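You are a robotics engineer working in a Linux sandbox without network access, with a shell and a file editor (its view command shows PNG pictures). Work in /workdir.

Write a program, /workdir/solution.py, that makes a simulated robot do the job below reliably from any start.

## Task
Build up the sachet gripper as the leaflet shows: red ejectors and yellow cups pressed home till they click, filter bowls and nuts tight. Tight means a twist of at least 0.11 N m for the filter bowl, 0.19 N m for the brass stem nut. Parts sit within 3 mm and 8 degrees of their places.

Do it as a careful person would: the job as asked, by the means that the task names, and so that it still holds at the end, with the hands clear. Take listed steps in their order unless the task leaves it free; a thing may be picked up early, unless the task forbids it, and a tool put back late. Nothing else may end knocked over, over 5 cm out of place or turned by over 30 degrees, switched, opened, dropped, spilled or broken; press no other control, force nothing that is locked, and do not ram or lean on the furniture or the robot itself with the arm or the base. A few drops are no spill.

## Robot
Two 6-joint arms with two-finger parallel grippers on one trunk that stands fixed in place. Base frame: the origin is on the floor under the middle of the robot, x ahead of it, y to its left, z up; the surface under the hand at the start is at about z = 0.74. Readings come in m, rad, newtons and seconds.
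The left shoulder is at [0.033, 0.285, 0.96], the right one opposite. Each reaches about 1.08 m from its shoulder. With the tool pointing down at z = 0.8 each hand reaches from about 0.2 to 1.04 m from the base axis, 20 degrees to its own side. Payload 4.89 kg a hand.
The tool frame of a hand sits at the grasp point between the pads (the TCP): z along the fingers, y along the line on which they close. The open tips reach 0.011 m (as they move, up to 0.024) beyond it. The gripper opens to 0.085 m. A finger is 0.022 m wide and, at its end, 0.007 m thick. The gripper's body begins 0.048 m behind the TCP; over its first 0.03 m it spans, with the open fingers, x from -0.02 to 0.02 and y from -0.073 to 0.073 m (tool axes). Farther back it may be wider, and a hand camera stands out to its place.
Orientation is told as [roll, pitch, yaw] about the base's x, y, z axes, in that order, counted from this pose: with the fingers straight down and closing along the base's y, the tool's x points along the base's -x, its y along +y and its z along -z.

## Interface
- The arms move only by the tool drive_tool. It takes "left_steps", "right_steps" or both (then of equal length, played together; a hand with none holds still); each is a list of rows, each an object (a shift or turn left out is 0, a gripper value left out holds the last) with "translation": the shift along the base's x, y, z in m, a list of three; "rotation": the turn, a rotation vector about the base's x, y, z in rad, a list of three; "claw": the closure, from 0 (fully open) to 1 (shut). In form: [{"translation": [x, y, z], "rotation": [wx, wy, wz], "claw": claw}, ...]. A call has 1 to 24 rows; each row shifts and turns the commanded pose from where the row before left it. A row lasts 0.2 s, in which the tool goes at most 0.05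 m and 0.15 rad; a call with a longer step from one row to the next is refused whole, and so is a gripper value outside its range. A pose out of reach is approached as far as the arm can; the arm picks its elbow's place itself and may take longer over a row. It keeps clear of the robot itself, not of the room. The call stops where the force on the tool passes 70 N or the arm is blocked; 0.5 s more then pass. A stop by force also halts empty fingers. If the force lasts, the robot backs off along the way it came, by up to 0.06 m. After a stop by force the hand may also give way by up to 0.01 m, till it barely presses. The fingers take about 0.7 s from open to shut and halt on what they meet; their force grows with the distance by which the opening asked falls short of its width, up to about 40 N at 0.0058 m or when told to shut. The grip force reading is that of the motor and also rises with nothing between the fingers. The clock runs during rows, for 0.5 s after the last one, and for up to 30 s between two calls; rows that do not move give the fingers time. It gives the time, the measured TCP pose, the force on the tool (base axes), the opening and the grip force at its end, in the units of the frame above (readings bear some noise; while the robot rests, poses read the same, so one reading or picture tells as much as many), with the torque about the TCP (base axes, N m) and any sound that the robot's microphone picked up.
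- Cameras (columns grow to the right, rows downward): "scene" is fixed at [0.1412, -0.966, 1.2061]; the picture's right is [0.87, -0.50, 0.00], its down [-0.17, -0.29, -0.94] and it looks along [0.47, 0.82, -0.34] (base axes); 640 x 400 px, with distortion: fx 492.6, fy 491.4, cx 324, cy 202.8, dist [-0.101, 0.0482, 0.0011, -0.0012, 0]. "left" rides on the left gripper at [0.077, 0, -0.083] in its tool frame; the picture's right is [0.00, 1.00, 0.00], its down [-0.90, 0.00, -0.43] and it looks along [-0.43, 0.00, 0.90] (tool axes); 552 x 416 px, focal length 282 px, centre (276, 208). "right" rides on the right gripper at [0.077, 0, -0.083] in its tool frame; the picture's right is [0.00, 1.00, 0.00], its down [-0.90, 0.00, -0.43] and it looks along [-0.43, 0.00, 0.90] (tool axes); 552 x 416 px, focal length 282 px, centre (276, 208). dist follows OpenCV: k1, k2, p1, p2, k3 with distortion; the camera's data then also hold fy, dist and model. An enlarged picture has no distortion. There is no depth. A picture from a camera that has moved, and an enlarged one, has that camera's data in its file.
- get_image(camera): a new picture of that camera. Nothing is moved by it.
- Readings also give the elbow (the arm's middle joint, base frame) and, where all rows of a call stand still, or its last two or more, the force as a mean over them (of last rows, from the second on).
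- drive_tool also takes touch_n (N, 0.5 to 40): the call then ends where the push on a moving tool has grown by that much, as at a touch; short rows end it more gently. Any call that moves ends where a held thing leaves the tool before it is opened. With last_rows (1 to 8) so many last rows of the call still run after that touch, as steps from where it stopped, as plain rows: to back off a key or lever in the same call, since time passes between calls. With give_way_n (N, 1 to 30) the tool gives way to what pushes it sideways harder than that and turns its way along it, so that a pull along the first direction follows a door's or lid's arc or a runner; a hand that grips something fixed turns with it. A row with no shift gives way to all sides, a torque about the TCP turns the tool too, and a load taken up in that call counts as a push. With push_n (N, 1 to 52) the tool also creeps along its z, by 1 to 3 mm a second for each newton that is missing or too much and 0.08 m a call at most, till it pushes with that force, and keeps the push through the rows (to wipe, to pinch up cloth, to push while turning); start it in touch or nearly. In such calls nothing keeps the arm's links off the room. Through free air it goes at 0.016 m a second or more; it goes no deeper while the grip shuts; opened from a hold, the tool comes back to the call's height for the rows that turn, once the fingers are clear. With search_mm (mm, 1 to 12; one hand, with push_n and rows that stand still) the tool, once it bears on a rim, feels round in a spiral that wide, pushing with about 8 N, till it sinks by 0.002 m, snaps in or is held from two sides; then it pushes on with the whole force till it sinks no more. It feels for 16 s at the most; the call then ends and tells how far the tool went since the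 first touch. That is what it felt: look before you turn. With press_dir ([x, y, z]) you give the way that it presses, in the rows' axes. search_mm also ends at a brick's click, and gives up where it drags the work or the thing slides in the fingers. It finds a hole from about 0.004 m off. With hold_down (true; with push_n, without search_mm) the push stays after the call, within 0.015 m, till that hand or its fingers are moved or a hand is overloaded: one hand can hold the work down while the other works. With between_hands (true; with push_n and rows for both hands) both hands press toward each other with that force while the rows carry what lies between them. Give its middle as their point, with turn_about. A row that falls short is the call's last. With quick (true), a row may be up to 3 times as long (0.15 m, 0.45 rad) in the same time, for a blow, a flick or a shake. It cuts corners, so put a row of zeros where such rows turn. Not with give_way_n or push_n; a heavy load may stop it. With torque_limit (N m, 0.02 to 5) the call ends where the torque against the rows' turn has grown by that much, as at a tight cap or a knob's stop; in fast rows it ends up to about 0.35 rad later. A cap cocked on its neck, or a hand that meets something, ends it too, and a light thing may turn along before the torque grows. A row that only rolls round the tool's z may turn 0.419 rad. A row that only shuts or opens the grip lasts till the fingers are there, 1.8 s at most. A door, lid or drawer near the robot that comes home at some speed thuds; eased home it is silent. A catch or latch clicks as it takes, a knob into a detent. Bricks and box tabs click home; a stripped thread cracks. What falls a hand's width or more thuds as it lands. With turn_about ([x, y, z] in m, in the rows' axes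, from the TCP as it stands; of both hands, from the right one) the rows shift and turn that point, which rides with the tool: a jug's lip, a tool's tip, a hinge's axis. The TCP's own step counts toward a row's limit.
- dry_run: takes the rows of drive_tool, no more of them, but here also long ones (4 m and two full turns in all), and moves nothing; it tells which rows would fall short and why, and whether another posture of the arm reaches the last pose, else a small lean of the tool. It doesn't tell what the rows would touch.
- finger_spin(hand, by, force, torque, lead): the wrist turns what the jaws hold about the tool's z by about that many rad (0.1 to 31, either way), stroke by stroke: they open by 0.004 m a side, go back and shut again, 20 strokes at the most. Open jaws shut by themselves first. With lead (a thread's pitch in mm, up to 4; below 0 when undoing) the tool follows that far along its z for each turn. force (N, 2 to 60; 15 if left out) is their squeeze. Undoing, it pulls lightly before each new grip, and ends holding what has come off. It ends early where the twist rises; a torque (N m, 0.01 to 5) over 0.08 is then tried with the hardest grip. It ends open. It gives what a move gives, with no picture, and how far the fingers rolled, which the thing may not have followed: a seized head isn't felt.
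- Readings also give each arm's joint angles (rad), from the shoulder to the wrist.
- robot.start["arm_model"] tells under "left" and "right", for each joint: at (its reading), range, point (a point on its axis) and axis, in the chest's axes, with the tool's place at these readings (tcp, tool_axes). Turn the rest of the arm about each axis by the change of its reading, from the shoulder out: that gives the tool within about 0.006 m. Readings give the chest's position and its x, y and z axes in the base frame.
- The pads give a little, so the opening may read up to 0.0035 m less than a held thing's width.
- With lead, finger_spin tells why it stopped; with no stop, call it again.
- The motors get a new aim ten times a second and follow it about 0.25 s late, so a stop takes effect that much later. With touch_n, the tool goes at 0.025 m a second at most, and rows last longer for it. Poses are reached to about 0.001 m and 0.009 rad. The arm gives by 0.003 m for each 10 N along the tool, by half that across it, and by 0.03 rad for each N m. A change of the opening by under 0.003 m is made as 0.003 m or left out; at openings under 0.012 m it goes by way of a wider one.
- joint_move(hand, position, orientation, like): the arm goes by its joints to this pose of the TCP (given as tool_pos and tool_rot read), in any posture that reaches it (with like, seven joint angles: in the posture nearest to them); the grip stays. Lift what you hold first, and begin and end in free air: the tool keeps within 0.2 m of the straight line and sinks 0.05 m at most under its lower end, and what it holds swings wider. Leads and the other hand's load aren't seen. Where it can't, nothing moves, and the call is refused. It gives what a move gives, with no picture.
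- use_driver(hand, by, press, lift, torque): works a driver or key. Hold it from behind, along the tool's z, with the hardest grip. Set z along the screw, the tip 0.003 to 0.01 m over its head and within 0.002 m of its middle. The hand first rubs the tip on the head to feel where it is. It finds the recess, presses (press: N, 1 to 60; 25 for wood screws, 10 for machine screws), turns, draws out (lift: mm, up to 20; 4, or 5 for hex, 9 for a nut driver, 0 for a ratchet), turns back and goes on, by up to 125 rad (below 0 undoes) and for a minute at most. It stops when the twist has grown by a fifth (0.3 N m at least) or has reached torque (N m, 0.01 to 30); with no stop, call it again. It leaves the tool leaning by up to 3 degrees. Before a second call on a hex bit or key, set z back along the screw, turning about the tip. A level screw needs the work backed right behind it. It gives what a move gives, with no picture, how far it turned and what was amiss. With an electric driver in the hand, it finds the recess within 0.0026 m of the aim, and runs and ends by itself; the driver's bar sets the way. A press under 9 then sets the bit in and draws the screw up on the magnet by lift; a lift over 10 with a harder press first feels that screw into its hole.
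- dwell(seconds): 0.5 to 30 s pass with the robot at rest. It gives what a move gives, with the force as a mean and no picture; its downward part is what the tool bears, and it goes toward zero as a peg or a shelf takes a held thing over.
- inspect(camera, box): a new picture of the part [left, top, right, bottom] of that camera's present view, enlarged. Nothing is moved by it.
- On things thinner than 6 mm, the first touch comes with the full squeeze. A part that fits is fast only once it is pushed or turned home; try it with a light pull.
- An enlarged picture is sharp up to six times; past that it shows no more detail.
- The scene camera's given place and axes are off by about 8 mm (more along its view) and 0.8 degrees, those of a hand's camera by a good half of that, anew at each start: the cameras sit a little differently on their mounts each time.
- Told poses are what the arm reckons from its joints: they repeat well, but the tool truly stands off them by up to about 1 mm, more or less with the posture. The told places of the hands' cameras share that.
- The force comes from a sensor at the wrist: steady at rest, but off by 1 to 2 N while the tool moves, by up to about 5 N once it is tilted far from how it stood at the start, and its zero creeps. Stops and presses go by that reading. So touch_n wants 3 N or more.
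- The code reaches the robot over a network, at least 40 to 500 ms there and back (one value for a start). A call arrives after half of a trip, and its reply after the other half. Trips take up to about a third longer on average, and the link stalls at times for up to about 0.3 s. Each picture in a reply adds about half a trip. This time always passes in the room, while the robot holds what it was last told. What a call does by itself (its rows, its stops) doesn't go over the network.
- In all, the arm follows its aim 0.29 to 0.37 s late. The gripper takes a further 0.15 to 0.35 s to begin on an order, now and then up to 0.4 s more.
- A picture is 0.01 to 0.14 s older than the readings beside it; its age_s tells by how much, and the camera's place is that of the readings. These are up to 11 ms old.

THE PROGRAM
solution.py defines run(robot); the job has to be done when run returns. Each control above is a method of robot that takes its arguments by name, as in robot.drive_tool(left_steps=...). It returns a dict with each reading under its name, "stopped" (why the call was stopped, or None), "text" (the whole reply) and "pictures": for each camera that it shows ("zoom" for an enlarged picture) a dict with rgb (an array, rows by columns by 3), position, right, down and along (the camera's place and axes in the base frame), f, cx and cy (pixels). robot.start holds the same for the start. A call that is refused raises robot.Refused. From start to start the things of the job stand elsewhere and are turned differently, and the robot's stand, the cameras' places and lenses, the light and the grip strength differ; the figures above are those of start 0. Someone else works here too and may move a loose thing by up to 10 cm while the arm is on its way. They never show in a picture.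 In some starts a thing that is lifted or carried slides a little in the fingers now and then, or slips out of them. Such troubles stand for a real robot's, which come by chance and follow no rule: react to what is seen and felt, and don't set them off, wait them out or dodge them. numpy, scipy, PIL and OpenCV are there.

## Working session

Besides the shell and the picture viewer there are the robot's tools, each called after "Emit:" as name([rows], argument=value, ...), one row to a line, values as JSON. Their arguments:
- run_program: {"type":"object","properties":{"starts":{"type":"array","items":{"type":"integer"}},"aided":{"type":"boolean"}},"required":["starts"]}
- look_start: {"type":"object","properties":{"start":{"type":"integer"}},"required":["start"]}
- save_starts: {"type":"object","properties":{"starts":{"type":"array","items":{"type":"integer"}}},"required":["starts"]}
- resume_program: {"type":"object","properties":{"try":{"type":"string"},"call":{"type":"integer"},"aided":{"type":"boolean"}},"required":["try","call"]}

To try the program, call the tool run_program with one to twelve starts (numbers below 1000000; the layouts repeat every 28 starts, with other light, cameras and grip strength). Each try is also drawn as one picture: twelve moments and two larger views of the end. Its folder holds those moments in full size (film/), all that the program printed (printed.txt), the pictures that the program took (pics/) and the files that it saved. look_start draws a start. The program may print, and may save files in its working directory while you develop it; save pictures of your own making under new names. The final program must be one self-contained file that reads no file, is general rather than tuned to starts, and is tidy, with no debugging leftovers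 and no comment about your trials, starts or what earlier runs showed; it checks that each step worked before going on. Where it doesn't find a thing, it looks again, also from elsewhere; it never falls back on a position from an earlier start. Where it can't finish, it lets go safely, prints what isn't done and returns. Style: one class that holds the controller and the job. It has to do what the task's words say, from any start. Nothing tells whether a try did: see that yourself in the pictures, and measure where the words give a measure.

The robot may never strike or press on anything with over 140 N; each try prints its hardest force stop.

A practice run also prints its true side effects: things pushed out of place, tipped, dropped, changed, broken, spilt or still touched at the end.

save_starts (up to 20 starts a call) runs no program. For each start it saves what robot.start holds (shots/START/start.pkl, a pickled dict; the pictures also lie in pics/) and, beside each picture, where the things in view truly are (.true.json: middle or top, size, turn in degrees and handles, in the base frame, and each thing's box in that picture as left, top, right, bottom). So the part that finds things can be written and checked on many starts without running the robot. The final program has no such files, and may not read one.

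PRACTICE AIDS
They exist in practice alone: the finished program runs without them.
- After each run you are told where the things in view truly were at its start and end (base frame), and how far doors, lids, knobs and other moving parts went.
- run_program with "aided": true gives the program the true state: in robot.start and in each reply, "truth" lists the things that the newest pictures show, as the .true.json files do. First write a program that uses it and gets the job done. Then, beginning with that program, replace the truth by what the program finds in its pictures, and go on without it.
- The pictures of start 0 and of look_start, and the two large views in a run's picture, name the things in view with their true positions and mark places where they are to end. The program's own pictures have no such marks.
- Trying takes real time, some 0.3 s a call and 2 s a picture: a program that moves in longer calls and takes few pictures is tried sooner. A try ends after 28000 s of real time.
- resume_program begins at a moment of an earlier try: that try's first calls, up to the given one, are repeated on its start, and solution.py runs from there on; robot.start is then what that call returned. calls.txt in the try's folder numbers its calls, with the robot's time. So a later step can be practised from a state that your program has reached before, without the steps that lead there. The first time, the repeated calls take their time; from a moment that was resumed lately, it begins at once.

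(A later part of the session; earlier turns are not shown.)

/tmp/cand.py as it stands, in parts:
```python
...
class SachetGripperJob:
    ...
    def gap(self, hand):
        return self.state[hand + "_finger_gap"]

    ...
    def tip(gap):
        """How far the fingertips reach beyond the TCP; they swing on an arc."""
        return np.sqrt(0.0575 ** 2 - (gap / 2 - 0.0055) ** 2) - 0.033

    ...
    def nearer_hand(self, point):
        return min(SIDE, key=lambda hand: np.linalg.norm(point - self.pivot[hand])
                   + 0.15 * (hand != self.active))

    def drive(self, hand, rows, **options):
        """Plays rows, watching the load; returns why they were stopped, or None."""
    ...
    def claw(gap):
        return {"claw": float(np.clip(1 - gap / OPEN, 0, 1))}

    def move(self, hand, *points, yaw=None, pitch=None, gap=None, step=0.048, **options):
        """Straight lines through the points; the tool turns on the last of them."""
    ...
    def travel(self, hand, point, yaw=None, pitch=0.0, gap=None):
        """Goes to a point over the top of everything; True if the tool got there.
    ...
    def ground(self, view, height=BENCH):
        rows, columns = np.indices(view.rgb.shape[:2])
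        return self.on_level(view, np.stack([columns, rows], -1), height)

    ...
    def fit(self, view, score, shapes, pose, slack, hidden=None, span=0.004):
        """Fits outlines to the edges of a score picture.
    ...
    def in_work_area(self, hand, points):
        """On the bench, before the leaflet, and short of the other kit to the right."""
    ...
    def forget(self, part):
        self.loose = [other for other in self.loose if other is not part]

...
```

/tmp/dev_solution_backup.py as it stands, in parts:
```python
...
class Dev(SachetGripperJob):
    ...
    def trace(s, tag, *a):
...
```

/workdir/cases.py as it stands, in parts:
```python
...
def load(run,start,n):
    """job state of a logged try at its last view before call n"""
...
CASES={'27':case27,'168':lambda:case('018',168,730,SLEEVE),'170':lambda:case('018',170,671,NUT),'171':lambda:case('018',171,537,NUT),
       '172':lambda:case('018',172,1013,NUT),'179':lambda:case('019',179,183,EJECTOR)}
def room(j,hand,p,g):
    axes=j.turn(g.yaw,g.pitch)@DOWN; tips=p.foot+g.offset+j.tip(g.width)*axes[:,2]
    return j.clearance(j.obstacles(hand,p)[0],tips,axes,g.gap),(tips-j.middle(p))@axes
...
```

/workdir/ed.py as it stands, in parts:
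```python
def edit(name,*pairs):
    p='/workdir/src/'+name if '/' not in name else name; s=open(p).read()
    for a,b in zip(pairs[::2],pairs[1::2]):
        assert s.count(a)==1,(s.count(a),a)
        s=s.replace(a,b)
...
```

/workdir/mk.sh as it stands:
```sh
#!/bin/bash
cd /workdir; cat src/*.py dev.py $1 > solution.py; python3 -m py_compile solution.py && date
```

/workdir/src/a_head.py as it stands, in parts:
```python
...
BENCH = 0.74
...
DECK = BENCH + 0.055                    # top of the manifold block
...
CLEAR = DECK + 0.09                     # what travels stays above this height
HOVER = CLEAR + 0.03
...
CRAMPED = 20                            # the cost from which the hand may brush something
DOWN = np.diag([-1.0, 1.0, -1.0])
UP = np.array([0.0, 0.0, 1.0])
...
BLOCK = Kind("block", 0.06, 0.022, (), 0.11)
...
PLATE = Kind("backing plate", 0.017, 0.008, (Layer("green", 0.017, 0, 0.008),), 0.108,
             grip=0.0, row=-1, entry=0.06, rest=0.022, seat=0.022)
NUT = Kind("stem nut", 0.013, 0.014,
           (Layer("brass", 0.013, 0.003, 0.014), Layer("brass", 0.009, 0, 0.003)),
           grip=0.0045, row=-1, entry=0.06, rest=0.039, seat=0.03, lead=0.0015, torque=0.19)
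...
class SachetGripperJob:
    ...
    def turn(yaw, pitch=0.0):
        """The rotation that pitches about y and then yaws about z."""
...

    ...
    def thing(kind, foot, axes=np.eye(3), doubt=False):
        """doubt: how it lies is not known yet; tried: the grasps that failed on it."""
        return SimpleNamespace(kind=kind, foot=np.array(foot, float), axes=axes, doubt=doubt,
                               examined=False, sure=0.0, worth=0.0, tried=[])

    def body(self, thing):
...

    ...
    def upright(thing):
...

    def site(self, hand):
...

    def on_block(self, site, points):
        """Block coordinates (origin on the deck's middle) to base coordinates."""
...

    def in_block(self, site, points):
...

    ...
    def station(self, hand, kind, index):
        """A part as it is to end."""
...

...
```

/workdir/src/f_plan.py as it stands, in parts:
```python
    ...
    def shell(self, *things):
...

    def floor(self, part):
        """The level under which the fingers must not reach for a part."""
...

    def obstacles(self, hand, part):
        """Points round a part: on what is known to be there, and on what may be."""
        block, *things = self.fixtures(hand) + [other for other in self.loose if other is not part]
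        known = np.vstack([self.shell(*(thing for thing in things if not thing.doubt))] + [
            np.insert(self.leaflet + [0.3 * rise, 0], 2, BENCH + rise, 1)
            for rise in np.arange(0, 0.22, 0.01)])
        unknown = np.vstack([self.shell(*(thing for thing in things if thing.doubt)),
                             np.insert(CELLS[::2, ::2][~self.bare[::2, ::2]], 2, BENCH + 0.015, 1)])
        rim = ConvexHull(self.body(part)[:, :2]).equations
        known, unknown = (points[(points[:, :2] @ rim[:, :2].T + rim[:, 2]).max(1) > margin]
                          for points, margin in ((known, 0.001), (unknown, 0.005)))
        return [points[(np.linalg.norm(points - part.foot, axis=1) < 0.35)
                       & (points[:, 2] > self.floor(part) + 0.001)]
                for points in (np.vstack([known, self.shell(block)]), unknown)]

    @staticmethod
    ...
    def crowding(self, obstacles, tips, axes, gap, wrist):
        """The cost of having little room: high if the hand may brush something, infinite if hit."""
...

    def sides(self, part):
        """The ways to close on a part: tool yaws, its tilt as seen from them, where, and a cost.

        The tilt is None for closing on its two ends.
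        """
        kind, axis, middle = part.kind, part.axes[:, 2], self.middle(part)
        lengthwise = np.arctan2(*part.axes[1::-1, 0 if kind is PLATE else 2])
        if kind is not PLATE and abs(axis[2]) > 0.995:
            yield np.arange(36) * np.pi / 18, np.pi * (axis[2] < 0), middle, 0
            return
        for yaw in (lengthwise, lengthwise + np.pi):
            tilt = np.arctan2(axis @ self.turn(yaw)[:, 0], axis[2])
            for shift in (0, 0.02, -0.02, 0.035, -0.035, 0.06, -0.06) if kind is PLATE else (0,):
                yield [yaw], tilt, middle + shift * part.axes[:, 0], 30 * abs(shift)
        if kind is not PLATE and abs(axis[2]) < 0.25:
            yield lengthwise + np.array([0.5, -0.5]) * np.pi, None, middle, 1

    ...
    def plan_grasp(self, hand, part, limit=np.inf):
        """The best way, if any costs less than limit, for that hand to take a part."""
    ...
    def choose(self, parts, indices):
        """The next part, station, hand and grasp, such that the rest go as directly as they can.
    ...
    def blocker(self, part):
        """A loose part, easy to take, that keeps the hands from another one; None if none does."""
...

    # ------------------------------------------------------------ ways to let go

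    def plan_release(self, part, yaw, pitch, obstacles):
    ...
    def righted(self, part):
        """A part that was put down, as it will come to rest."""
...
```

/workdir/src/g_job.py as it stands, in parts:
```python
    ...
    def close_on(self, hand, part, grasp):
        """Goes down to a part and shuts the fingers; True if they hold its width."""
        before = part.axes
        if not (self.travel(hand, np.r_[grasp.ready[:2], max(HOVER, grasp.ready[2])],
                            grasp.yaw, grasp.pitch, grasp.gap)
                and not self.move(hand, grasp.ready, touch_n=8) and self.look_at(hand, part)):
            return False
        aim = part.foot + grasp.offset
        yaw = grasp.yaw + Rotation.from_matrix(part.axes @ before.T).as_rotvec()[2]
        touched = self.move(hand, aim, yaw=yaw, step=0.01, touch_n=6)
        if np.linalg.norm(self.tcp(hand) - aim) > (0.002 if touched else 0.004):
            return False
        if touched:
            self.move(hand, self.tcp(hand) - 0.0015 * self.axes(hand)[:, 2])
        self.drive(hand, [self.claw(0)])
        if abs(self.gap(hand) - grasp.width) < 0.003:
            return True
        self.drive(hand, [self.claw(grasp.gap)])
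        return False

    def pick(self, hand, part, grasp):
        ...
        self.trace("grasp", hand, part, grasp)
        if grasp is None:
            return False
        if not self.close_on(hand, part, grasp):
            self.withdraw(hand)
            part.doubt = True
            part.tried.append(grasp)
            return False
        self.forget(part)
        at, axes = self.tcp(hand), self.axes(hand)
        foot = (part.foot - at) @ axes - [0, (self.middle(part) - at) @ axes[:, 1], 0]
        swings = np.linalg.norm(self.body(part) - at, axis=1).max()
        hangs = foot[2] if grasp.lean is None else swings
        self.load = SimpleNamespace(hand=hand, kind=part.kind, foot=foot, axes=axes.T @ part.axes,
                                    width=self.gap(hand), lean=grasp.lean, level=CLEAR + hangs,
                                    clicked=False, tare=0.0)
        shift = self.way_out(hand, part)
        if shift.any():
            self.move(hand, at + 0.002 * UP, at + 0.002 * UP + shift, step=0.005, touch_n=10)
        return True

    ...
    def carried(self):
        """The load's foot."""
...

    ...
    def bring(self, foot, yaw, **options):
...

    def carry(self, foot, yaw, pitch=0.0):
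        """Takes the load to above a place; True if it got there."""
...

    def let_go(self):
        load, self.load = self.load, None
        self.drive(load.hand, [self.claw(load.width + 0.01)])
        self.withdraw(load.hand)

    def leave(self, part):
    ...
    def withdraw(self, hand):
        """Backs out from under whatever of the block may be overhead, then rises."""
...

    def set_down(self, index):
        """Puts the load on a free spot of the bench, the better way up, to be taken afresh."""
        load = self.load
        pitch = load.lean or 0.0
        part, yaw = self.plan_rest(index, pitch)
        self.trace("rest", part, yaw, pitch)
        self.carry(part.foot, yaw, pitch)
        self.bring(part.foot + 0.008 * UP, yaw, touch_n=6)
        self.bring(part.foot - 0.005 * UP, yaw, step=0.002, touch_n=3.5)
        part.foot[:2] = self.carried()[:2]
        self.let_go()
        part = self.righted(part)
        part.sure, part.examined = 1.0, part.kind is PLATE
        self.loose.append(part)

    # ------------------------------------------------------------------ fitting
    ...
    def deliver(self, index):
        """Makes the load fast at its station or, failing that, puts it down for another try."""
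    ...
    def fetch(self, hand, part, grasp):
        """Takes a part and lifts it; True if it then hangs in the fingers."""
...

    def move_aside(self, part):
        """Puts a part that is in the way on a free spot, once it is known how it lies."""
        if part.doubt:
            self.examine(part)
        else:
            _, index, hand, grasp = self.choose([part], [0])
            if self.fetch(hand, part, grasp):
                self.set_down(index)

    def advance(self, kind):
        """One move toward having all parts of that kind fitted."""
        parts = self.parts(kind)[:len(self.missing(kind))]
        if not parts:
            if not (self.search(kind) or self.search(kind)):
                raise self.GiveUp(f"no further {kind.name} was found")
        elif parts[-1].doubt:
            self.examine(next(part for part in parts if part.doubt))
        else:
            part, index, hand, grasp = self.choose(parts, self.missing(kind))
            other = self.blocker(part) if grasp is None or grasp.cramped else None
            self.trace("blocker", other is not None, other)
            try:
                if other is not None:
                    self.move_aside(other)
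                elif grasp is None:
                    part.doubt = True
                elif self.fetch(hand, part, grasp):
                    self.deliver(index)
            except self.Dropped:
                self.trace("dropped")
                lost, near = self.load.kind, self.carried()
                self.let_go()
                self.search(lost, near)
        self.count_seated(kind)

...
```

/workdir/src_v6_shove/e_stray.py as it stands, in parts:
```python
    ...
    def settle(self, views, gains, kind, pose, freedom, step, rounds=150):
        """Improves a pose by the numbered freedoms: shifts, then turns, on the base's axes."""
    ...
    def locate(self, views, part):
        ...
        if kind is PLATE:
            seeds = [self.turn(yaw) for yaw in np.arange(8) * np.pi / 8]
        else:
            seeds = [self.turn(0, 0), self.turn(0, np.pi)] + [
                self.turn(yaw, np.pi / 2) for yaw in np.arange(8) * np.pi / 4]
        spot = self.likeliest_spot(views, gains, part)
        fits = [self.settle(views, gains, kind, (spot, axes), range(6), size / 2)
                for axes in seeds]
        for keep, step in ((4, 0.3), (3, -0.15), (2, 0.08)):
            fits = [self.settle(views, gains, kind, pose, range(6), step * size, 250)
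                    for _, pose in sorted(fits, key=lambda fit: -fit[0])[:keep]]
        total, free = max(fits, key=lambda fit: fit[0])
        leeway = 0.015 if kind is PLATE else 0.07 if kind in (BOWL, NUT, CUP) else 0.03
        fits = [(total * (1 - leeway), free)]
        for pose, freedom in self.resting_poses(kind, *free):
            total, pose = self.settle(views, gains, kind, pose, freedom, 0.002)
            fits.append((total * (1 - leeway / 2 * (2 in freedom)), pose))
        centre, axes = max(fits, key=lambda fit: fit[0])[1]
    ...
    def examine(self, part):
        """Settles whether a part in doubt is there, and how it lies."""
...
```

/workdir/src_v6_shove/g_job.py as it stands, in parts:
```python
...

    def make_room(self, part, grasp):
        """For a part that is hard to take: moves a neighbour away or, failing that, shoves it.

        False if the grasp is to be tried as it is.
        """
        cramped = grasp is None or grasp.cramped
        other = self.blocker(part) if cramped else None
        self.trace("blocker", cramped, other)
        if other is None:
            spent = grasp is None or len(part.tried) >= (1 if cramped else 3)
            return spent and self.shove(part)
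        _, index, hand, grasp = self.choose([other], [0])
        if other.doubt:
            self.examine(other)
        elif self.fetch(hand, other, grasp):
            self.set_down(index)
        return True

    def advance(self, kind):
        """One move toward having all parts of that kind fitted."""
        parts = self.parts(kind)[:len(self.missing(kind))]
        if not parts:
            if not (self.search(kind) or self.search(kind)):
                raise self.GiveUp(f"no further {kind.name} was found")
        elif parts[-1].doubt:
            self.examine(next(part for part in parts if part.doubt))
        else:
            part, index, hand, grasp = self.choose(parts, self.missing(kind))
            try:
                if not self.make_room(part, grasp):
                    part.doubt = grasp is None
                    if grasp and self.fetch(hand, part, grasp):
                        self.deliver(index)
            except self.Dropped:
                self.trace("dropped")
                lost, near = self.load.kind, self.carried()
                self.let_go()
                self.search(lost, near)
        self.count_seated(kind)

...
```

View /tmp/ev.png

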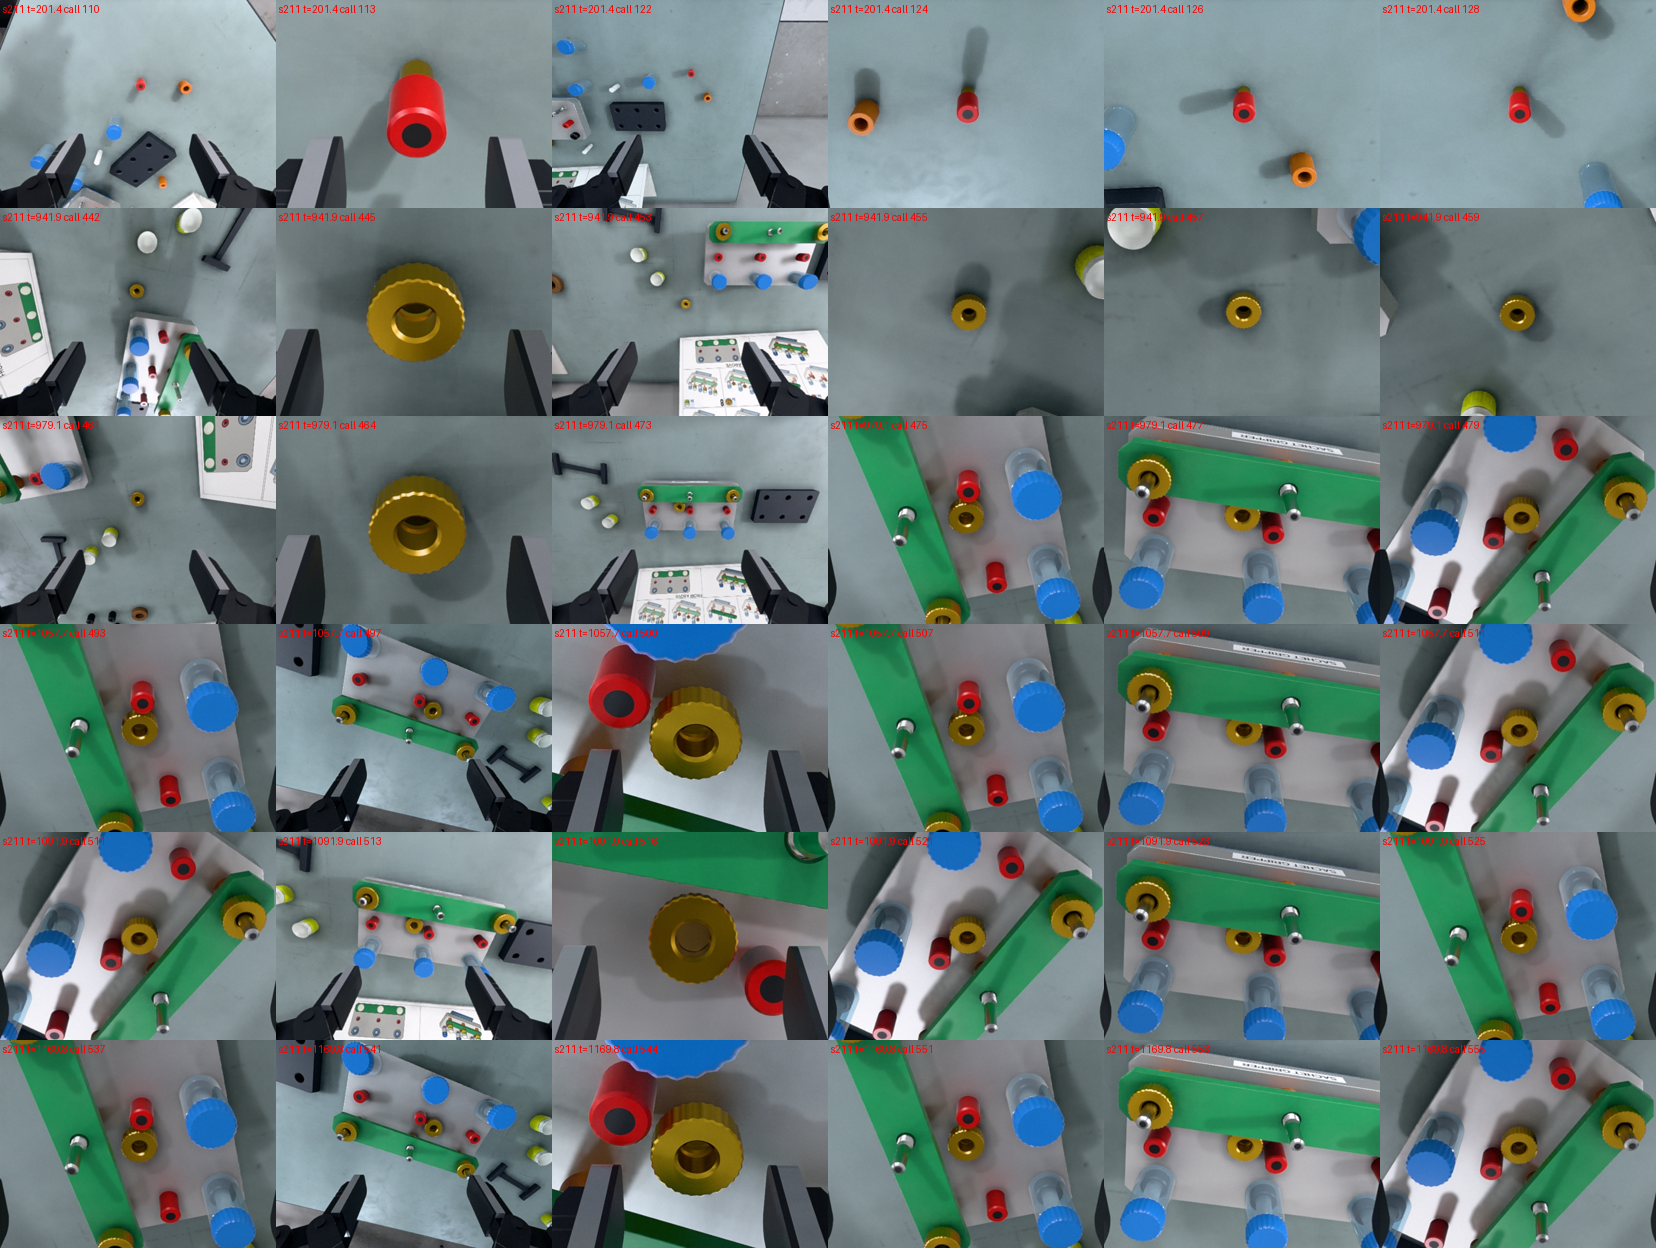

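```bash
cd /workdir && cat x_drag.py x_survey.py; ./mk.sh x_survey.py; grep -n "drag" -r runs/*/log.txt | head -5 | cut -c1-200; grep -l "def TEST" runs/*/solution.py | xargs grep -l "drag" | head
```

```text
NM={'ejector cartridge':EJECTOR,'filter element':FILTER,'filter bowl':BOWL,'spacer sleeve':SLEEVE,'backing plate':PLATE,'brass stem nut':NUT,'bellows cup':CUP}
def tell(j,tag,kind,hand):
    t=j.robot.r.get_image(camera=hand).get('truth') or []
    if isinstance(t,dict): t=t.get('things',t)
    j.say(f"{tag} {kind.name}: "+' '.join(f"{np.round(x['centre'],4)}/{x.get('tilt')}" for x in t if NM.get(x['name']) is kind and x['centre'][2]>0.79))
def take(j,kind):
    for _ in range(4):
        part,index,hand,grasp=j.choose([p for p in j.parts(kind) if not p.doubt][:3],[-1,0,1])
        if j.pick(hand,part,grasp) and j.lift():
            if grasp.lean is None: return hand,index
            j.set_down(index)
def TEST(j):
    j.survey()
    for kind,place,pitch in ((NUT,(-0.02,0.0),0),(FILTER,(0.02,0.045),0.5),(SLEEVE,(-0.02,-0.045),0.0),(EJECTOR,(0.0,0.045),0.5)):
      try:
        hand,_=take(j,kind)
        spot=j.on_block(j.site(hand),[*place,0]); yaw=j.site(hand)[2]+(np.pi/2 if pitch==0 else 0)
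        j.carry(spot,yaw,pitch); j.bring(spot+(0.002+0.008*pitch)*UP,yaw,touch_n=5); j.let_go()
        part=j.thing(kind,spot,doubt=True); part.sure=1
        if not j.examine(part): continue
        tell(j,'BEFORE',kind,hand); j.drag(part); part.doubt=True; tell(j,'AFTER',kind,j.active)
        j.examine(part)
        _,index,hand,grasp=j.choose([part],[0])
        if grasp and j.pick(hand,part,grasp) and j.lift(): j.set_down(0)
      except j.Dropped: j.let_go()
    # a bowl left part of the way down its thread
    for turn in (3.0,None):
        hand,index=take(j,BOWL); index=j.missing(BOWL)[0] if index not in j.missing(BOWL) else index
        goal=j.station(hand,BOWL,index); yaw=j.plan_fitting(goal); j.carry(goal.foot,yaw); j.enter(goal.foot,yaw)
        if turn: j.roll(hand,-min(turn,j.yaw(hand)-j.heading(hand,goal.foot)+WRIST),0.3,push_n=4)
        else: j.screw_home(goal.foot)
        j.leave(goal); n=len(j.done); keep=j.loose; j.loose=[p for p in keep if p.kind is not BOWL or p is goal]
        for _ in range(5):
            if len(j.done)==n: j.advance(BOWL)
        j.loose+=[p for p in keep if p.kind is BOWL and p is not goal]
        tell(j,f'BOWL {len(j.done)-n}',BOWL,hand)
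    j.retire()
def TEST(j):
    j.survey(); j.photograph("left"); j.retire()
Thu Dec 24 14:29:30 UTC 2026
runs/016_start140/log.txt:65:[79 138s] drag -9.4151 right [ 0.6171 -0.1491  0.8332] 0.0008 [ 0.0175  0.0303 -0.    ]
runs/016_start140/log.txt:113:[125 254s] drag -10.1473 left [ 0.6658 -0.1044  0.8312] -0.0041 [-0.035   0.0001 -0.    ]
runs/016_start140/log.txt:164:[175 385s] drag -10.5 left [ 0.608  -0.1939  0.8412] 1.5667 [ 0.02   -0.0001 -0.    ]
runs/016_start140/log.txt:218:[229 521s] drag -9.5859 left [ 0.6714 -0.1042  0.8352] -0.0041 [-0.035   0.0001 -0.    ]
runs/016_start141/log.txt:64:[78 127s] drag -9.4532 right [ 0.518  -0.0522  0.8332] -0.0005 [ 0.0175  0.0303 -0.    ]
runs/016_start140/solution.py
runs/016_start141/solution.py
runs/016_start143/solution.py
runs/016_start144/solution.py
```

Emit:
save_starts(starts=[209,211])

```text
shots/209: start.pkl, pics/000_scene.true.json, pics/000_right.true.json, pics/000_left.true.json
shots/211: start.pkl, pics/000_scene.true.json, pics/000_right.true.json, pics/000_left.true.json
```

```bash
cd /workdir && for s in 140 141 143 144; do echo == $s; grep "BEFORE\|AFTER\|\] drag" runs/016_start$s/log.txt | cut -c1-150; done; grep -n "def drag" -A42 runs/016_start140/solution.py; sed -n 65,76p runs/016_start140/log.txt | cut -c1-220
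```

```text
== 140
[79 138s] BEFORE stem nut: 
[79 138s] drag -9.4151 right [ 0.6171 -0.1491  0.8332] 0.0008 [ 0.0175  0.0303 -0.    ]
[84 158s] AFTER stem nut: 
[125 254s] BEFORE filter element: [ 0.666 -0.105  0.801]/90
[125 254s] drag -10.1473 left [ 0.6658 -0.1044  0.8312] -0.0041 [-0.035   0.0001 -0.    ]
[131 278s] AFTER filter element: [ 0.66  -0.105  0.801]/90
[175 385s] BEFORE spacer sleeve: [ 0.608 -0.194  0.806]/0
[175 385s] drag -10.5 left [ 0.608  -0.1939  0.8412] 1.5667 [ 0.02   -0.0001 -0.    ]
[181 410s] AFTER spacer sleeve: [ 0.626 -0.195  0.806]/0
[229 521s] BEFORE ejector: [ 0.663 -0.105  0.803]/90
[229 521s] drag -9.5859 left [ 0.6714 -0.1042  0.8352] -0.0041 [-0.035   0.0001 -0.    ]
[235 546s] AFTER ejector: [ 0.664 -0.105  0.803]/90
== 141
[78 127s] BEFORE stem nut: [ 0.51  -0.052  0.802]/0
[78 127s] drag -9.4532 right [ 0.518  -0.0522  0.8332] -0.0005 [ 0.0175  0.0303 -0.    ]
[85 153s] AFTER stem nut: [ 0.513 -0.046  0.802]/0
[126 248s] BEFORE filter element: [ 0.565 -0.005  0.801]/90
[126 248s] drag -9.6913 left [ 0.5658 -0.0038  0.8369] 0.0003 [-0.035 -0.    -0.   ]
[133 274s] AFTER filter element: [ 0.561 -0.005  0.801]/90
[171 356s] BEFORE spacer sleeve: [ 0.508 -0.094  0.806]/0
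[171 356s] drag -10.5 left [ 0.5077 -0.0941  0.8412] 1.5711 [ 0.02  0.   -0.  ]
[177 377s] AFTER spacer sleeve: [ 0.527 -0.094  0.806]/0
[223 479s] BEFORE ejector: [ 0.561 -0.005  0.803]/90
[223 479s] drag -9.6927 left [ 0.5687 -0.0042  0.8352] 0.0003 [-0.035 -0.    -0.   ]
[228 497s] AFTER ejector: [ 0.562 -0.005  0.803]/90
== 143
[84 136s] BEFORE stem nut: 
[84 136s] drag -10.5 left [ 0.5505 -0.0458  0.8371] 0.0041 [-0.0176  0.0302 -0.    ]
[89 153s] AFTER stem nut: 
[130 247s] BEFORE filter element: [ 0.565 -0.005  0.801]/90
[130 247s] drag -9.6483 right [ 0.5659 -0.0031  0.8357] 0.0012 [-0.0173 -0.01   -0.    ]
[137 270s] AFTER filter element: [ 0.558 -0.013  0.801]/90
[180 365s] BEFORE spacer sleeve: [ 0.508 -0.096  0.806]/0
[180 365s] drag -10.5 left [ 0.508  -0.0957  0.8412] 0.5277 [ 0.02    0.0001 -0.    ]
[186 384s] AFTER spacer sleeve: [ 0.526 -0.096  0.806]/0
[233 483s] BEFORE ejector: [0.563 0.001 0.803]/90
[233 483s] drag -9.9697 left [0.5704 0.002  0.8352] 0.0041 [-0.0173 -0.0101 -0.    ]
[238 500s] AFTER ejector: [ 0.563 -0.001  0.803]/90
== 144
[78 121s] BEFORE stem nut: [ 0.617 -0.103  0.802]/0
[78 121s] drag -10.2042 right [ 0.617  -0.1036  0.8332] -0.0012 [ 0.0175 -0.0303 -0.    ]
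[85 148s] AFTER stem nut: [ 0.634 -0.13   0.802]/0
[132 252s] BEFORE filter element: [ 0.667 -0.054  0.801]/90
[132 252s] drag -10.2013 left [ 0.6676 -0.0512  0.8339] -0.0028 [-0.0173 -0.01   -0.    ]
[138 276s] AFTER filter element: [ 0.651 -0.06   0.801]/90
[167 341s] BEFORE spacer sleeve: [ 0.608 -0.145  0.806]/0
[167 341s] drag -10.5 left [ 0.6079 -0.1439  0.8412] 1.568 [ 0.02   -0.0001 -0.    ]
[173 365s] AFTER spacer sleeve: [ 0.627 -0.145  0.806]/0
[215 458s] BEFORE ejector: [ 0.654 -0.046  0.803]/90
[215 458s] drag -10.5 right [ 0.6623 -0.043   0.8352] -0.0012 [-0.035  0.    -0.   ]
[220 478s] AFTER ejector: [ 0.652 -0.046  0.803]/90
1365:    def drag(self, part):
1366-        """Draws a part that leaves no room for the fingers away from what hems it in."""
1367-        cost, hand, tcp, yaw, shift = min(
1368-            (way for hand in SIDE for way in self.plan_drag(hand, part)),
1369-            key=lambda way: way[0], default=(np.inf,) * 5)
1370-        self.trace("drag", cost, hand, tcp, yaw, shift)
1371-        if cost < np.inf and self.travel(hand, np.r_[tcp[:2], HOVER], yaw, gap=0):
1372-            if not self.move(hand, tcp + 0.008 * UP, touch_n=6):
1373-                self.move(hand, tcp - 0.006 * UP, step=0.002, touch_n=4)
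1374-                self.move(hand, self.tcp(hand) + shift, step=0.003, push_n=4, touch_n=15)
1375-            self.withdraw(hand)
1376-
1377-    def lift(self):
1378-        """Raises the load, off the block with no more than a light pull; False if it holds fast."""
1379-        hand = self.load.hand
1380-        gently = {"touch_n": 15} if self.height() > -0.02 else {}
1381-        return not self.move(hand, np.r_[self.tcp(hand)[:2], self.load.level], step=0.03, **gently)
1382-
1383-    def way_out(self, hand, part):
1384-        """The shift that brings a part, and the fingers on it, out from under the block's edge."""
1385-        pads = np.array(list(product((-PAD, PAD), (-1, 1), self.tip(0) - np.array([0, 0.03]))))
1386-        pads[:, 1] *= self.gap(hand) / 2 + 0.008
1387-        points = np.vstack([self.shell(part), pads @ self.axes(hand).T + self.tcp(hand)])
1388-        points = points[points[:, 2] < DECK - 0.005]
1389-        if self.block_distance(hand, points).min(initial=1) > 0.004:
1390-            return np.zeros(3)
1391-        others = KDTree(self.shell(self.fixtures(hand)[1], *self.loose)[:, :2])
1392-        shifts = [length * self.turn(angle)[:, 0] for length in np.arange(0.005, 0.1, 0.005)
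1393-                  for angle in np.arange(16) * np.pi / 8]
1394-        return min((shift for shift in shifts
1395-                    if self.block_distance(hand, points + shift).min() > 0.005),
1396-                   key=lambda shift: np.linalg.norm(shift) + 10 * sum(
1397-                       max(0.003 - others.query((points + share * shift)[:, :2])[0].min(), 0)
1398-                       for share in (0.5, 1)), default=np.zeros(3))
1399-
1400-    def carried(self):
1401-        """The load's foot."""
1402-        return self.tcp(self.load.hand) + self.axes(self.load.hand) @ self.load.foot
1403-
1404-    def hand_for(self, foot, yaw):
1405-        """The TCP that puts the load's foot there, at the tool's present pitch."""
1406-        return foot - self.turn(yaw, self.pitch[self.load.hand]) @ DOWN @ self.load.foot
1407-
[79 138s] drag -9.4151 right [ 0.6171 -0.1491  0.8332] 0.0008 [ 0.0175  0.0303 -0.    ]
[80 138s]   . r n=17  p=[0.6164, -0.1494, 0.9159] r=[0.002, 0.002, 0.002] F=[-0.1, -0.8, -0.1] Mz=0.03 g=0.0/28.9 
[81 147s]   . r n=2 {'touch_n': 6} p=[0.6163, -0.1491, 0.8408] r=[0.002, 0.002, 0.004] F=[-0.1, -1.0, 0.1] Mz=0.03 g=0.0/29.1 
[82 151s]   . r n=7 {'touch_n': 4} p=[0.6173, -0.1487, 0.833] r=[0.002, 0.002, 0.004] F=[-0.6, -0.4, 0.5] Mz=0.02 g=0.0/29.2 stopped in row 7 (right hand): the force on the tool changed by as much as was asked; the comma
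[83 153s]   . r n=12 {'push_n': 4, 'touch_n': 15} p=[0.6349, -0.119, 0.8306] r=[-0.004, -0.002, -0.004] F=[-0.6, -1.1, -0.6] Mz=0.01 g=0.0/29.3 
[84 156s]   . r n=2  p=[0.6348, -0.1192, 0.915] r=[0.003, 0.0, -0.003] F=[0.2, -0.4, -0.8] Mz=0.0 g=0.0/29.2 
[84 158s] AFTER stem nut: 
[85 158s]   . r n=1  p=[0.6353, -0.1185, 0.9449] r=[0.002, 0.001, -0.003] F=[-0.2, -0.4, 0.0] Mz=0.02 g=0.0/28.8 
[86 160s]   . r n=14  p=[0.62, -0.0904, 0.9446] r=[-0.004, 0.0, -1.759] F=[-0.4, -0.9, 0.1] Mz=0.01 g=0.0853/0.0 
[88 163s]   . r n=15  p=[0.5511, -0.1647, 0.9449] r=[0.005, 0.0, 0.238] F=[0.5, -1.0, -0.3] Mz=-0.01 g=0.0853/0.1 
[90 168s]   . r n=15  p=[0.6456, -0.1958, 0.9446] r=[-0.001, -0.004, 2.241] F=[-0.5, -0.4, -0.3] Mz=0.01 g=0.0853/0.0 
[91 172s] locate stem nut 1.3337 0.8555 -0.9958
```

Emit:
resume_program(try="032_start211", call=0, aided=false)

```text
refused: call: 1 to 741 in that try
```

```bash
cd /workdir && rm -rf src_v7_final2 && cp -r src src_v7_final2 && python3 - <<'E'
from ed import edit
edit('a_head.py',
'''"""doubt: how it lies is not known yet; tried: the grasps that failed on it."""''',
'''"""doubt: how it lies is not known yet; tried: failed grasps; drawn: ways it was dragged."""''',
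'''tried=[])''','''tried=[], drawn=[])''')
edit('f_plan.py',
'''        return [points[(np.linalg.norm(points - part.foot, axis=1) < 0.35)
                       & (points[:, 2] > self.floor(part) + 0.001)]
                for points in (np.vstack([known, self.shell(block)]), unknown)]
''','''        roofs = self.shell(block, *(self.station(hand, PLATE, 0),) * ((PLATE, 0) in self.done))
        return [points[(np.linalg.norm(points - part.foot, axis=1) < 0.35)
                       & (points[:, 2] > self.floor(part) + 0.001)]
                for points in (np.vstack([known, roofs]), unknown)]
''',
'''        kind, axis, middle = part.kind, part.axes[:, 2], self.middle(part)
''','''        kind, axis, middle = part.kind, self.squared(part).axes[:, 2], self.middle(part)
''',
'''    def sides(self, part):
''','''    def squared(self, part):
        """A part as the fingers are to hold it: a plate that has rolled, without that roll."""
        if part.kind is not PLATE:
            return part
        x, y, z = part.axes[:, 0]
        axes = self.turn(np.arctan2(y, x), -np.arcsin(z))
        return self.thing(PLATE, self.middle(part) - axes[:, 2] * PLATE.height / 2, axes)

    def sides(self, part):
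''',
'''    # ------------------------------------------------------------ ways to let go
''','''    def can_slide(self, hand, part, points, shift):
        """Whether a part can be shifted so without meeting the points or leaving its ground."""
        middle = self.middle(part)
        core = middle + 0.7 * (self.body(part) - middle)
        faces = ConvexHull(np.vstack([core, core + shift])).equations
        place = np.abs(self.in_block(self.site(hand), middle + shift))
        return ((points @ faces[:, :3].T + faces[:, 3]).max(1).min(initial=1) > 0
                and (np.all(place + 0.015 < [BLOCK.radius, BLOCK.length]) if middle[2] > DECK
                     else self.in_work_area(hand, middle + shift)))

    def plan_drag(self, hand, part):
        """The best way, or None, to draw a part along by its top to where it has more room."""
        obstacles, best, limit = self.obstacles(hand, part), None, CRAMPED
        top = np.r_[self.middle(part)[:2], self.body(part)[:, 2].max()]
        near = KDTree(np.vstack([obstacles[0], np.zeros(3)])[:, :2])
        for angle, length in product(np.arange(16) * np.pi / 8, (0.01, 0.02, 0.03)):
            way = self.turn(angle)[:, 0]
            gain = min(near.query((top + length * way)[:2])[0], 0.04) - near.query(top[:2])[0]
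            if gain < 0.002 or not self.can_slide(hand, part, obstacles[0], length * way):
                continue
            for yaw, lead in product(np.arange(12) * np.pi / 6, (0, 0.004, 0.008)):
                base = 3 * part.drawn.count(angle) + 1000 * (lead - gain)
                tcp = top + lead * way + self.tip(0) * UP
                posture = base < limit and self.posture(hand, (tcp, np.r_[tcp[:2], HOVER]), 0, yaw)
                if posture:
                    cost = base + 0.15 * abs(posture[0] - self.yaw(hand)) + max(
                        self.crowding(obstacles, top + far * way, self.turn(yaw) @ DOWN, 0,
                                      posture[1]) for far in np.linspace(0, length, 3) + lead)
                    if cost < limit:
                        limit, best = cost, SimpleNamespace(
                            cost=cost, yaw=posture[0], tcp=tcp, angle=angle, shift=length * way)
        return best

    # ------------------------------------------------------------ ways to let go
''')
edit('g_job.py',
'''        if abs(self.gap(hand) - grasp.width) < 0.003:
            return True
''','''        least = PLATE.height - 0.001 if part.kind is PLATE else grasp.width     # it may be on edge
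        if least - 0.003 < self.gap(hand) < grasp.width + 0.003:
            return True
''',
'''        self.forget(part)
        at, axes = self.tcp(hand), self.axes(hand)
''','''        self.forget(part)
        on_edge = self.gap(hand) < grasp.width - 0.003
        lean = 0.0 if grasp.lean is None and (on_edge or not self.upright(part)) else grasp.lean
        at, axes, part = self.tcp(hand), self.axes(hand), self.squared(part)
''',
'''        hangs = foot[2] if grasp.lean is None else swings
        self.load = SimpleNamespace(hand=hand, kind=part.kind, foot=foot, axes=axes.T @ part.axes,
                                    width=self.gap(hand), lean=grasp.lean, level=CLEAR + hangs,
                                    clicked=False, tare=0.0)
''','''        self.load = SimpleNamespace(
            hand=hand, kind=part.kind, foot=foot, axes=axes.T @ part.axes, on_edge=on_edge,
            width=PLATE.height - 0.001 if on_edge else self.gap(hand), lean=lean,
            level=CLEAR + (foot[2] if lean is None else swings), clicked=False, tare=0.0)
''',
'''        self.drive(load.hand, [self.claw(load.width + 0.01)])
        self.withdraw(load.hand)
''','''        self.drive(load.hand, [self.claw(max(load.width, self.gap(load.hand)) + 0.01)])
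        self.withdraw(load.hand)

    def tip_over(self):
        """Lets go of a plate that stands on edge on the bench, and pushes it over with a finger."""
        hand, self.load = self.load.hand, None
        self.drive(hand, [self.claw(0.04)])
        at = np.r_[self.tcp(hand)[:2], BENCH + 0.028 + self.tip(0.04)]
        self.move(hand, at, at + 0.035 * self.axes(hand)[:, 1], step=0.005, touch_n=6)
        self.withdraw(hand)
''',
'''        self.carry(part.foot, yaw, pitch)
        self.bring(part.foot + 0.008 * UP, yaw, touch_n=6)
        self.bring(part.foot - 0.005 * UP, yaw, step=0.002, touch_n=3.5)
        part.foot[:2] = self.carried()[:2]
        self.let_go()
        part = self.righted(part)
        part.sure, part.examined = 1.0, part.kind is PLATE
        self.loose.append(part)
''','''        aside = load.on_edge * PLATE.radius * self.turn(yaw)[:, 1]
        self.carry(part.foot - aside, yaw, pitch)
        self.bring(part.foot - aside + (0.008 + load.on_edge * PLATE.radius) * UP, yaw, touch_n=6)
        self.bring(part.foot - aside - 0.005 * UP, yaw, step=0.002, touch_n=3.5)
        part.foot[:2] = (self.carried() + aside)[:2]
        if load.on_edge:
            self.tip_over()
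        else:
            self.let_go()
        part = self.righted(part)
        part.sure, part.examined = 1.0, part.kind is PLATE
        part.doubt |= load.on_edge
        self.loose.append(part)

    def drag(self, part):
        """Draws a part along under the shut fingertips; False if there is no way to."""
        hand = self.nearer_hand(self.middle(part))
        way = None if part.kind is PLATE else self.plan_drag(hand, part)
        self.trace("drag", hand, part, way, way and way.shift)
        if way is None:
            return False
        if (self.travel(hand, np.r_[way.tcp[:2], HOVER], way.yaw, gap=0)
                and not self.move(hand, way.tcp + 0.006 * UP, touch_n=6)):
            self.move(hand, way.tcp - 0.004 * UP, step=0.002, touch_n=4)
            self.move(hand, self.tcp(hand) + way.shift, step=0.003, push_n=7, touch_n=15)
            part.foot = part.foot + 0.7 * way.shift
        self.withdraw(hand)
        part.doubt, part.tried = True, []
        part.drawn.append(way.angle)
        return True
''',
'''    def move_aside(self, part):
        """Puts a part that is in the way on a free spot, once it is known how it lies."""
        if part.doubt:
            self.examine(part)
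        else:
            _, index, hand, grasp = self.choose([part], [0])
            if self.fetch(hand, part, grasp):
                self.set_down(index)
''','''    def make_room(self, part, grasp):
        """For a part that is hard to take: puts a neighbour away or, failing that, drags it clear.

        False if the grasp is to be tried as it is.
        """
        cramped = grasp is None or grasp.cramped
        other = self.blocker(part) if cramped else None
        self.trace("blocker", cramped, other)
        if other is None:
            return (grasp is None or len(part.tried) >= (1 if cramped else 2)) and self.drag(part)
        if other.doubt:
            self.examine(other)
        else:
            _, index, hand, grasp = self.choose([other], [0])
            if self.fetch(hand, other, grasp):
                self.set_down(index)
        return True
''',
'''            other = self.blocker(part) if grasp is None or grasp.cramped else None
            self.trace("blocker", other is not None, other)
            try:
                if other is not None:
                    self.move_aside(other)
                elif grasp is None:
                    part.doubt = True
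                elif self.fetch(hand, part, grasp):
                    self.deliver(index)
''','''            try:
                if not self.make_room(part, grasp):
                    part.doubt = grasp is None
                    if grasp and self.fetch(hand, part, grasp):
                        self.deliver(index)
''')
edit('e_stray.py',
'''        for keep, step in ((4, 0.3), (3, -0.15), (2, 0.08)):
''','''        if kind is PLATE:       # it may have rolled, as far as onto its edge
            spot, axes = max(fits, key=lambda fit: fit[0])[1]
            fits += [self.settle(views, gains, kind, (spot, axes @ roll), range(6), size / 4)
                     for roll in Rotation.from_euler("x", [[-0.8], [0.8], [1.6]]).as_matrix()]
        for keep, step in ((4, 0.3), (3, -0.15), (2, 0.08)):
''')
E
python3 fin.py /tmp/cand.py; grep -n "def in_work_area" -A10 src/*.py; grep -n "def is_gone" -A14 src/*.py
cat > t32.py <<'E'
from cases import *
def c171():
    j=load('018',171,470); return j,[p for p in j.loose if p.kind is NUT and p.examined][-1]
def flat(x,y):
    def f():
        j,p=c171(); p.foot=j.on_block(j.site('right'),[x,y,0]); return j,p
    return f
CASES['171']=c171; CASES['211']=flat(-0.003,-0.021); CASES['under']=flat(-0.02,-0.04); CASES['under2']=flat(-0.026,-0.04); CASES['bowl']=flat(0.018,-0.015)
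for name,f in CASES.items():
    j,p=f(); p.drawn=[]; h=j.nearer_hand(j.middle(p))
    g=j.plan_grasp(h,p)
    print(name,p.kind.name,'rel',j.in_block(j.site('right'),j.middle(p)),'axis',p.axes[:,2],'grasp',g and (round(g.cost,1),g.cramped))
    t=time.time(); s=j.plan_drag(h,p)
    print('    drag',None if s is None else f"cost {s.cost:.1f} {h} yaw {s.yaw:.2f} lead {(s.tcp-j.middle(p))[:2]} shift {s.shift}",f'{time.time()-t:.1f}s')
    if s: p.foot=p.foot+s.shift; g=j.plan_grasp(h,p); print('    then',g and (round(g.cost,1),g.cramped))
E
python3 t32.py
```

```text
1776 lines
src/e_parts.py:27:    def in_work_area(self, hand, points):
src/e_parts.py-28-        """On the bench, before the leaflet, and short of the other kit to the right."""
src/e_parts.py-29-        _, labels, stats, _ = cv2.connectedComponentsWithStats(np.uint8(self.bare))
src/e_parts.py-30-        cells = cv2.findNonZero(np.uint8(labels == stats[1:, 4].argmax() + 1))
src/e_parts.py-31-        bench = cv2.fillConvexPoly(np.zeros(labels.shape, np.float32), cv2.convexHull(cells), 1)
src/e_parts.py-32-        inside = self.sample(bench, self.cell(points)) > 0.5
src/e_parts.py-33-        if len(self.leaflet):
src/e_parts.py-34-            inside &= points[..., 0] < np.interp(points[..., 1], *self.leaflet.T[::-1], 9, 9)
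src/e_parts.py-35-        return inside & (points[..., 1] > self.site(hand)[1] - 0.55)
src/e_parts.py-36-
src/e_parts.py-37-    def measure(self, view, part, hidden, span=0.004):
src/e_parts.py:103:    def is_gone(self, view, part):
src/e_parts.py-104-        """Whether the part's place is in plain view and lacks its colour."""
src/e_parts.py-105-        spot = self.silhouette(view, [self.shapes(part.kind)[0][0] @ part.axes.T + part.foot], 2)
src/e_parts.py-106-        return (spot.any() and not spot[[0, -1]].any() and not spot[:, [0, -1]].any()
src/e_parts.py-107-                and np.mean(self.hidden(view, self.body(part)[:, 2].min())[spot]) < 0.1
src/e_parts.py-108-                and np.mean(self.score(view, part.kind)[spot] > 0.4) < 0.04)
src/e_parts.py-109-
src/e_parts.py-110-    def note(self, view, first=False):
src/e_parts.py-111-        """Brings the loose parts up to date with a wide picture.
src/e_parts.py-112-
src/e_parts.py-113-        After the first look round, a part that is new or has moved is in doubt.
src/e_parts.py-114-        """
src/e_parts.py-115-        self.map_bench(view)
src/e_parts.py-116-        hidden = self.hidden(view)
src/e_parts.py-117-        self.loose = [part for part in self.loose if not self.is_gone(view, part)]
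27 stem nut rel [-0.048 -0.078] axis [0.05   0.9988 0.    ] grasp (np.float64(36.2), np.True_)Traceback (most recent call last):
  File "/workdir/t32.py", line 13, in <module>
    t=time.time(); s=j.plan_drag(h,p)
                     ~~~~~~~~~~~^^^^^
  File "sol", line 1272, in plan_drag
  File "sol", line 1262, in can_slide
  File "sol", line 646, in in_work_area
  File "sol", line 459, in sample
    raise RuntimeError('input and output rank must be > 0')
RuntimeError: input and output rank must be > 0
```

```bash
cd /workdir && cat > x_survey1.py <<'E'
import base64,zlib
class Merged:
    def __init__(s,r,start): s.r=r; s.start=start; s.Refused=r.Refused
    def __getattr__(s,n): return getattr(s.r,n)
E
cat x_drop.py | head -70; cat src/d_block.py | head -5; grep -n "def survey" -A28 src/e_parts.py; grep -n "robot.start" src/*.py
```

```text
NM={'ejector cartridge':EJECTOR,'filter element':FILTER,'filter bowl':BOWL,'spacer sleeve':SLEEVE,'backing plate':PLATE,'brass stem nut':NUT,'bellows cup':CUP}
def things(r):
    t=r.get('truth') or []
    if isinstance(t,dict): t=t.get('things',t)
    return [x for x in t if x['name'] in NM]
def TEST(j):
    j.survey(); j.clutter=j.clutter[:0]
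    rng=np.random.default_rng(int(abs(j.robot.start['left_tool_pos'][0])*1e6))
    raw=j.robot.r; rec=[]
    for kind in (EJECTOR,FILTER,BOWL,SLEEVE,NUT,CUP,PLATE):
        r=raw.get_image(camera='scene'); before=things(r)
        ps=[p for p in j.loose if p.kind is kind and any(NM[t['name']] is kind and np.linalg.norm(p.foot[:2]-t['centre'][:2])<0.008 for t in before)]
        if not ps: continue
        part=ps[rng.integers(len(ps))]; hand='left' if part.foot[1]>-0.05 else 'right'
        if not j.pick(hand,part): continue
        a=j.tcp(hand); b=j.station(hand,kind,0 if kind is PLATE else rng.integers(-1,2)); b[2]=a[2]
        n=int(np.ceil(np.linalg.norm(b-a)/0.048)); rows=[{'translation':((b-a)/n).tolist()} for _ in range(n)]+[{} for _ in range(5)]
        k=int(rng.integers(0,n+1)) if rng.random()<0.6 else max(n-int(rng.integers(2,5)),0)
        rows[k]=dict(rows[k],**j.claw(2*kind.radius+0.012))
        j.drive(hand,rows); j.load=None; raw.dwell(seconds=2)
        first=len(j.saved); seen=[]
        for p in (a,b):
            j.travel(hand,j.within_reach(hand,np.r_[p[:2],1.0]),gap=OPEN)
            r=raw.get_image(camera=hand); j.view(hand,r['pictures'][hand]); seen+=things(r)
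        seen+=things(raw.get_image(camera='scene'))
        new=[t for t in seen if NM[t['name']] is kind and not any(NM[o['name']] is kind and np.linalg.norm(np.array(o['centre'])-t['centre'])<0.001 for o in before)
             and not any(p.kind is kind and np.linalg.norm(p.foot[:2]-t['centre'][:2])<0.006 for p in j.loose)]
        j.say(f"DROP {kind.name} from {a[:2]} to {b[:2]} row {k}/{n} -> {[np.round(t['centre'],4) for t in new[:1]]}")
        if not new or new[0]['centre'][2]<0.7: continue
        c=np.array(new[0]['centre']); over=j.within_reach(hand,np.r_[c[:2],HOVER+0.02])
        for roll in (-2.0,0.0,2.0):
            j.travel(hand,over,j.heading(hand,over)+roll,gap=OPEN)
            j.close_up(hand,j.cylinder(0.13 if kind is PLATE else 0.05,-0.02,0.04)+c)
        rec.append(dict(kind=STEPS.index(kind),first=first,truth=new[0],hand=hand,all=seen,loose=[(STEPS.index(p.kind),p.foot,p.axes) for p in j.loose]))
    pickle.dump(rec,open('drops.pkl','wb'))
    # ------------------------------------------------- the block and the cameras

    def spot_block(self, view):
        """The block's x, y, yaw from its pattern of dark bosses and holes, or None."""
        grey = view.rgb.mean(-1)
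168:    def survey(self):
169-        """Finds the block, trues both cameras on it, and lists what is on the bench."""
170-        views = [self.view(hand, self.robot.start["pictures"][hand]) for hand in SIDE]
171-        for hand, spots in (("left", ((0.72, 0.24), (0.38, 0.24))),
172-                            ("right", ((0.38, -0.36), (0.72, -0.36), (0.58, -0.1)))):
173-            for spot in spots:
174-                self.travel(hand, [*spot, 1.07], 0.0, gap=OPEN)
175-                views.append(self.photograph(hand))
176-        self.balance(views)
177-        further = product((0.45, 0.68), (-0.25, 0.0))
178-        seen = [self.spot_block(view) for view in views]
179-        while all(site is None for site in seen):
180-            spot = next(further, None)
181-            if spot is None:
182-                raise self.GiveUp("the block was not found")
183-            self.travel("right", [*spot, 1.0], 0.0)
184-            seen.append(self.spot_block(self.photograph("right")))
185-        self.sites["right"] = next(site for site in reversed(seen) if site is not None)
186-        for hand in ("right", "left"):
187-            self.calibrate(hand, views)
188-        self.find_leaflet(views)
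189-        self.bare |= self.block_distance("right", CELLS) < 0.008
190-        for view in views:
191-            self.map_bench(view)
192-        for view in views:
193-            self.note(view, first=True)
194-        for kind in STEPS:
195-            for part in self.parts(kind)[len(self.missing(kind)):]:
196-                part.doubt = True
src/a_head.py:93:        self.state = dict(robot.start)
src/a_head.py:94:        chest = np.array(robot.start["chest position"])
src/a_head.py:95:        self.pivot = {hand: chest + robot.start["arm_model"][hand]["point"][0] for hand in SIDE}
src/c_vision.py:14:        whole = self.view(hand, self.robot.start["pictures"][hand])
src/e_parts.py:170:        views = [self.view(hand, self.robot.start["pictures"][hand]) for hand in SIDE]
```

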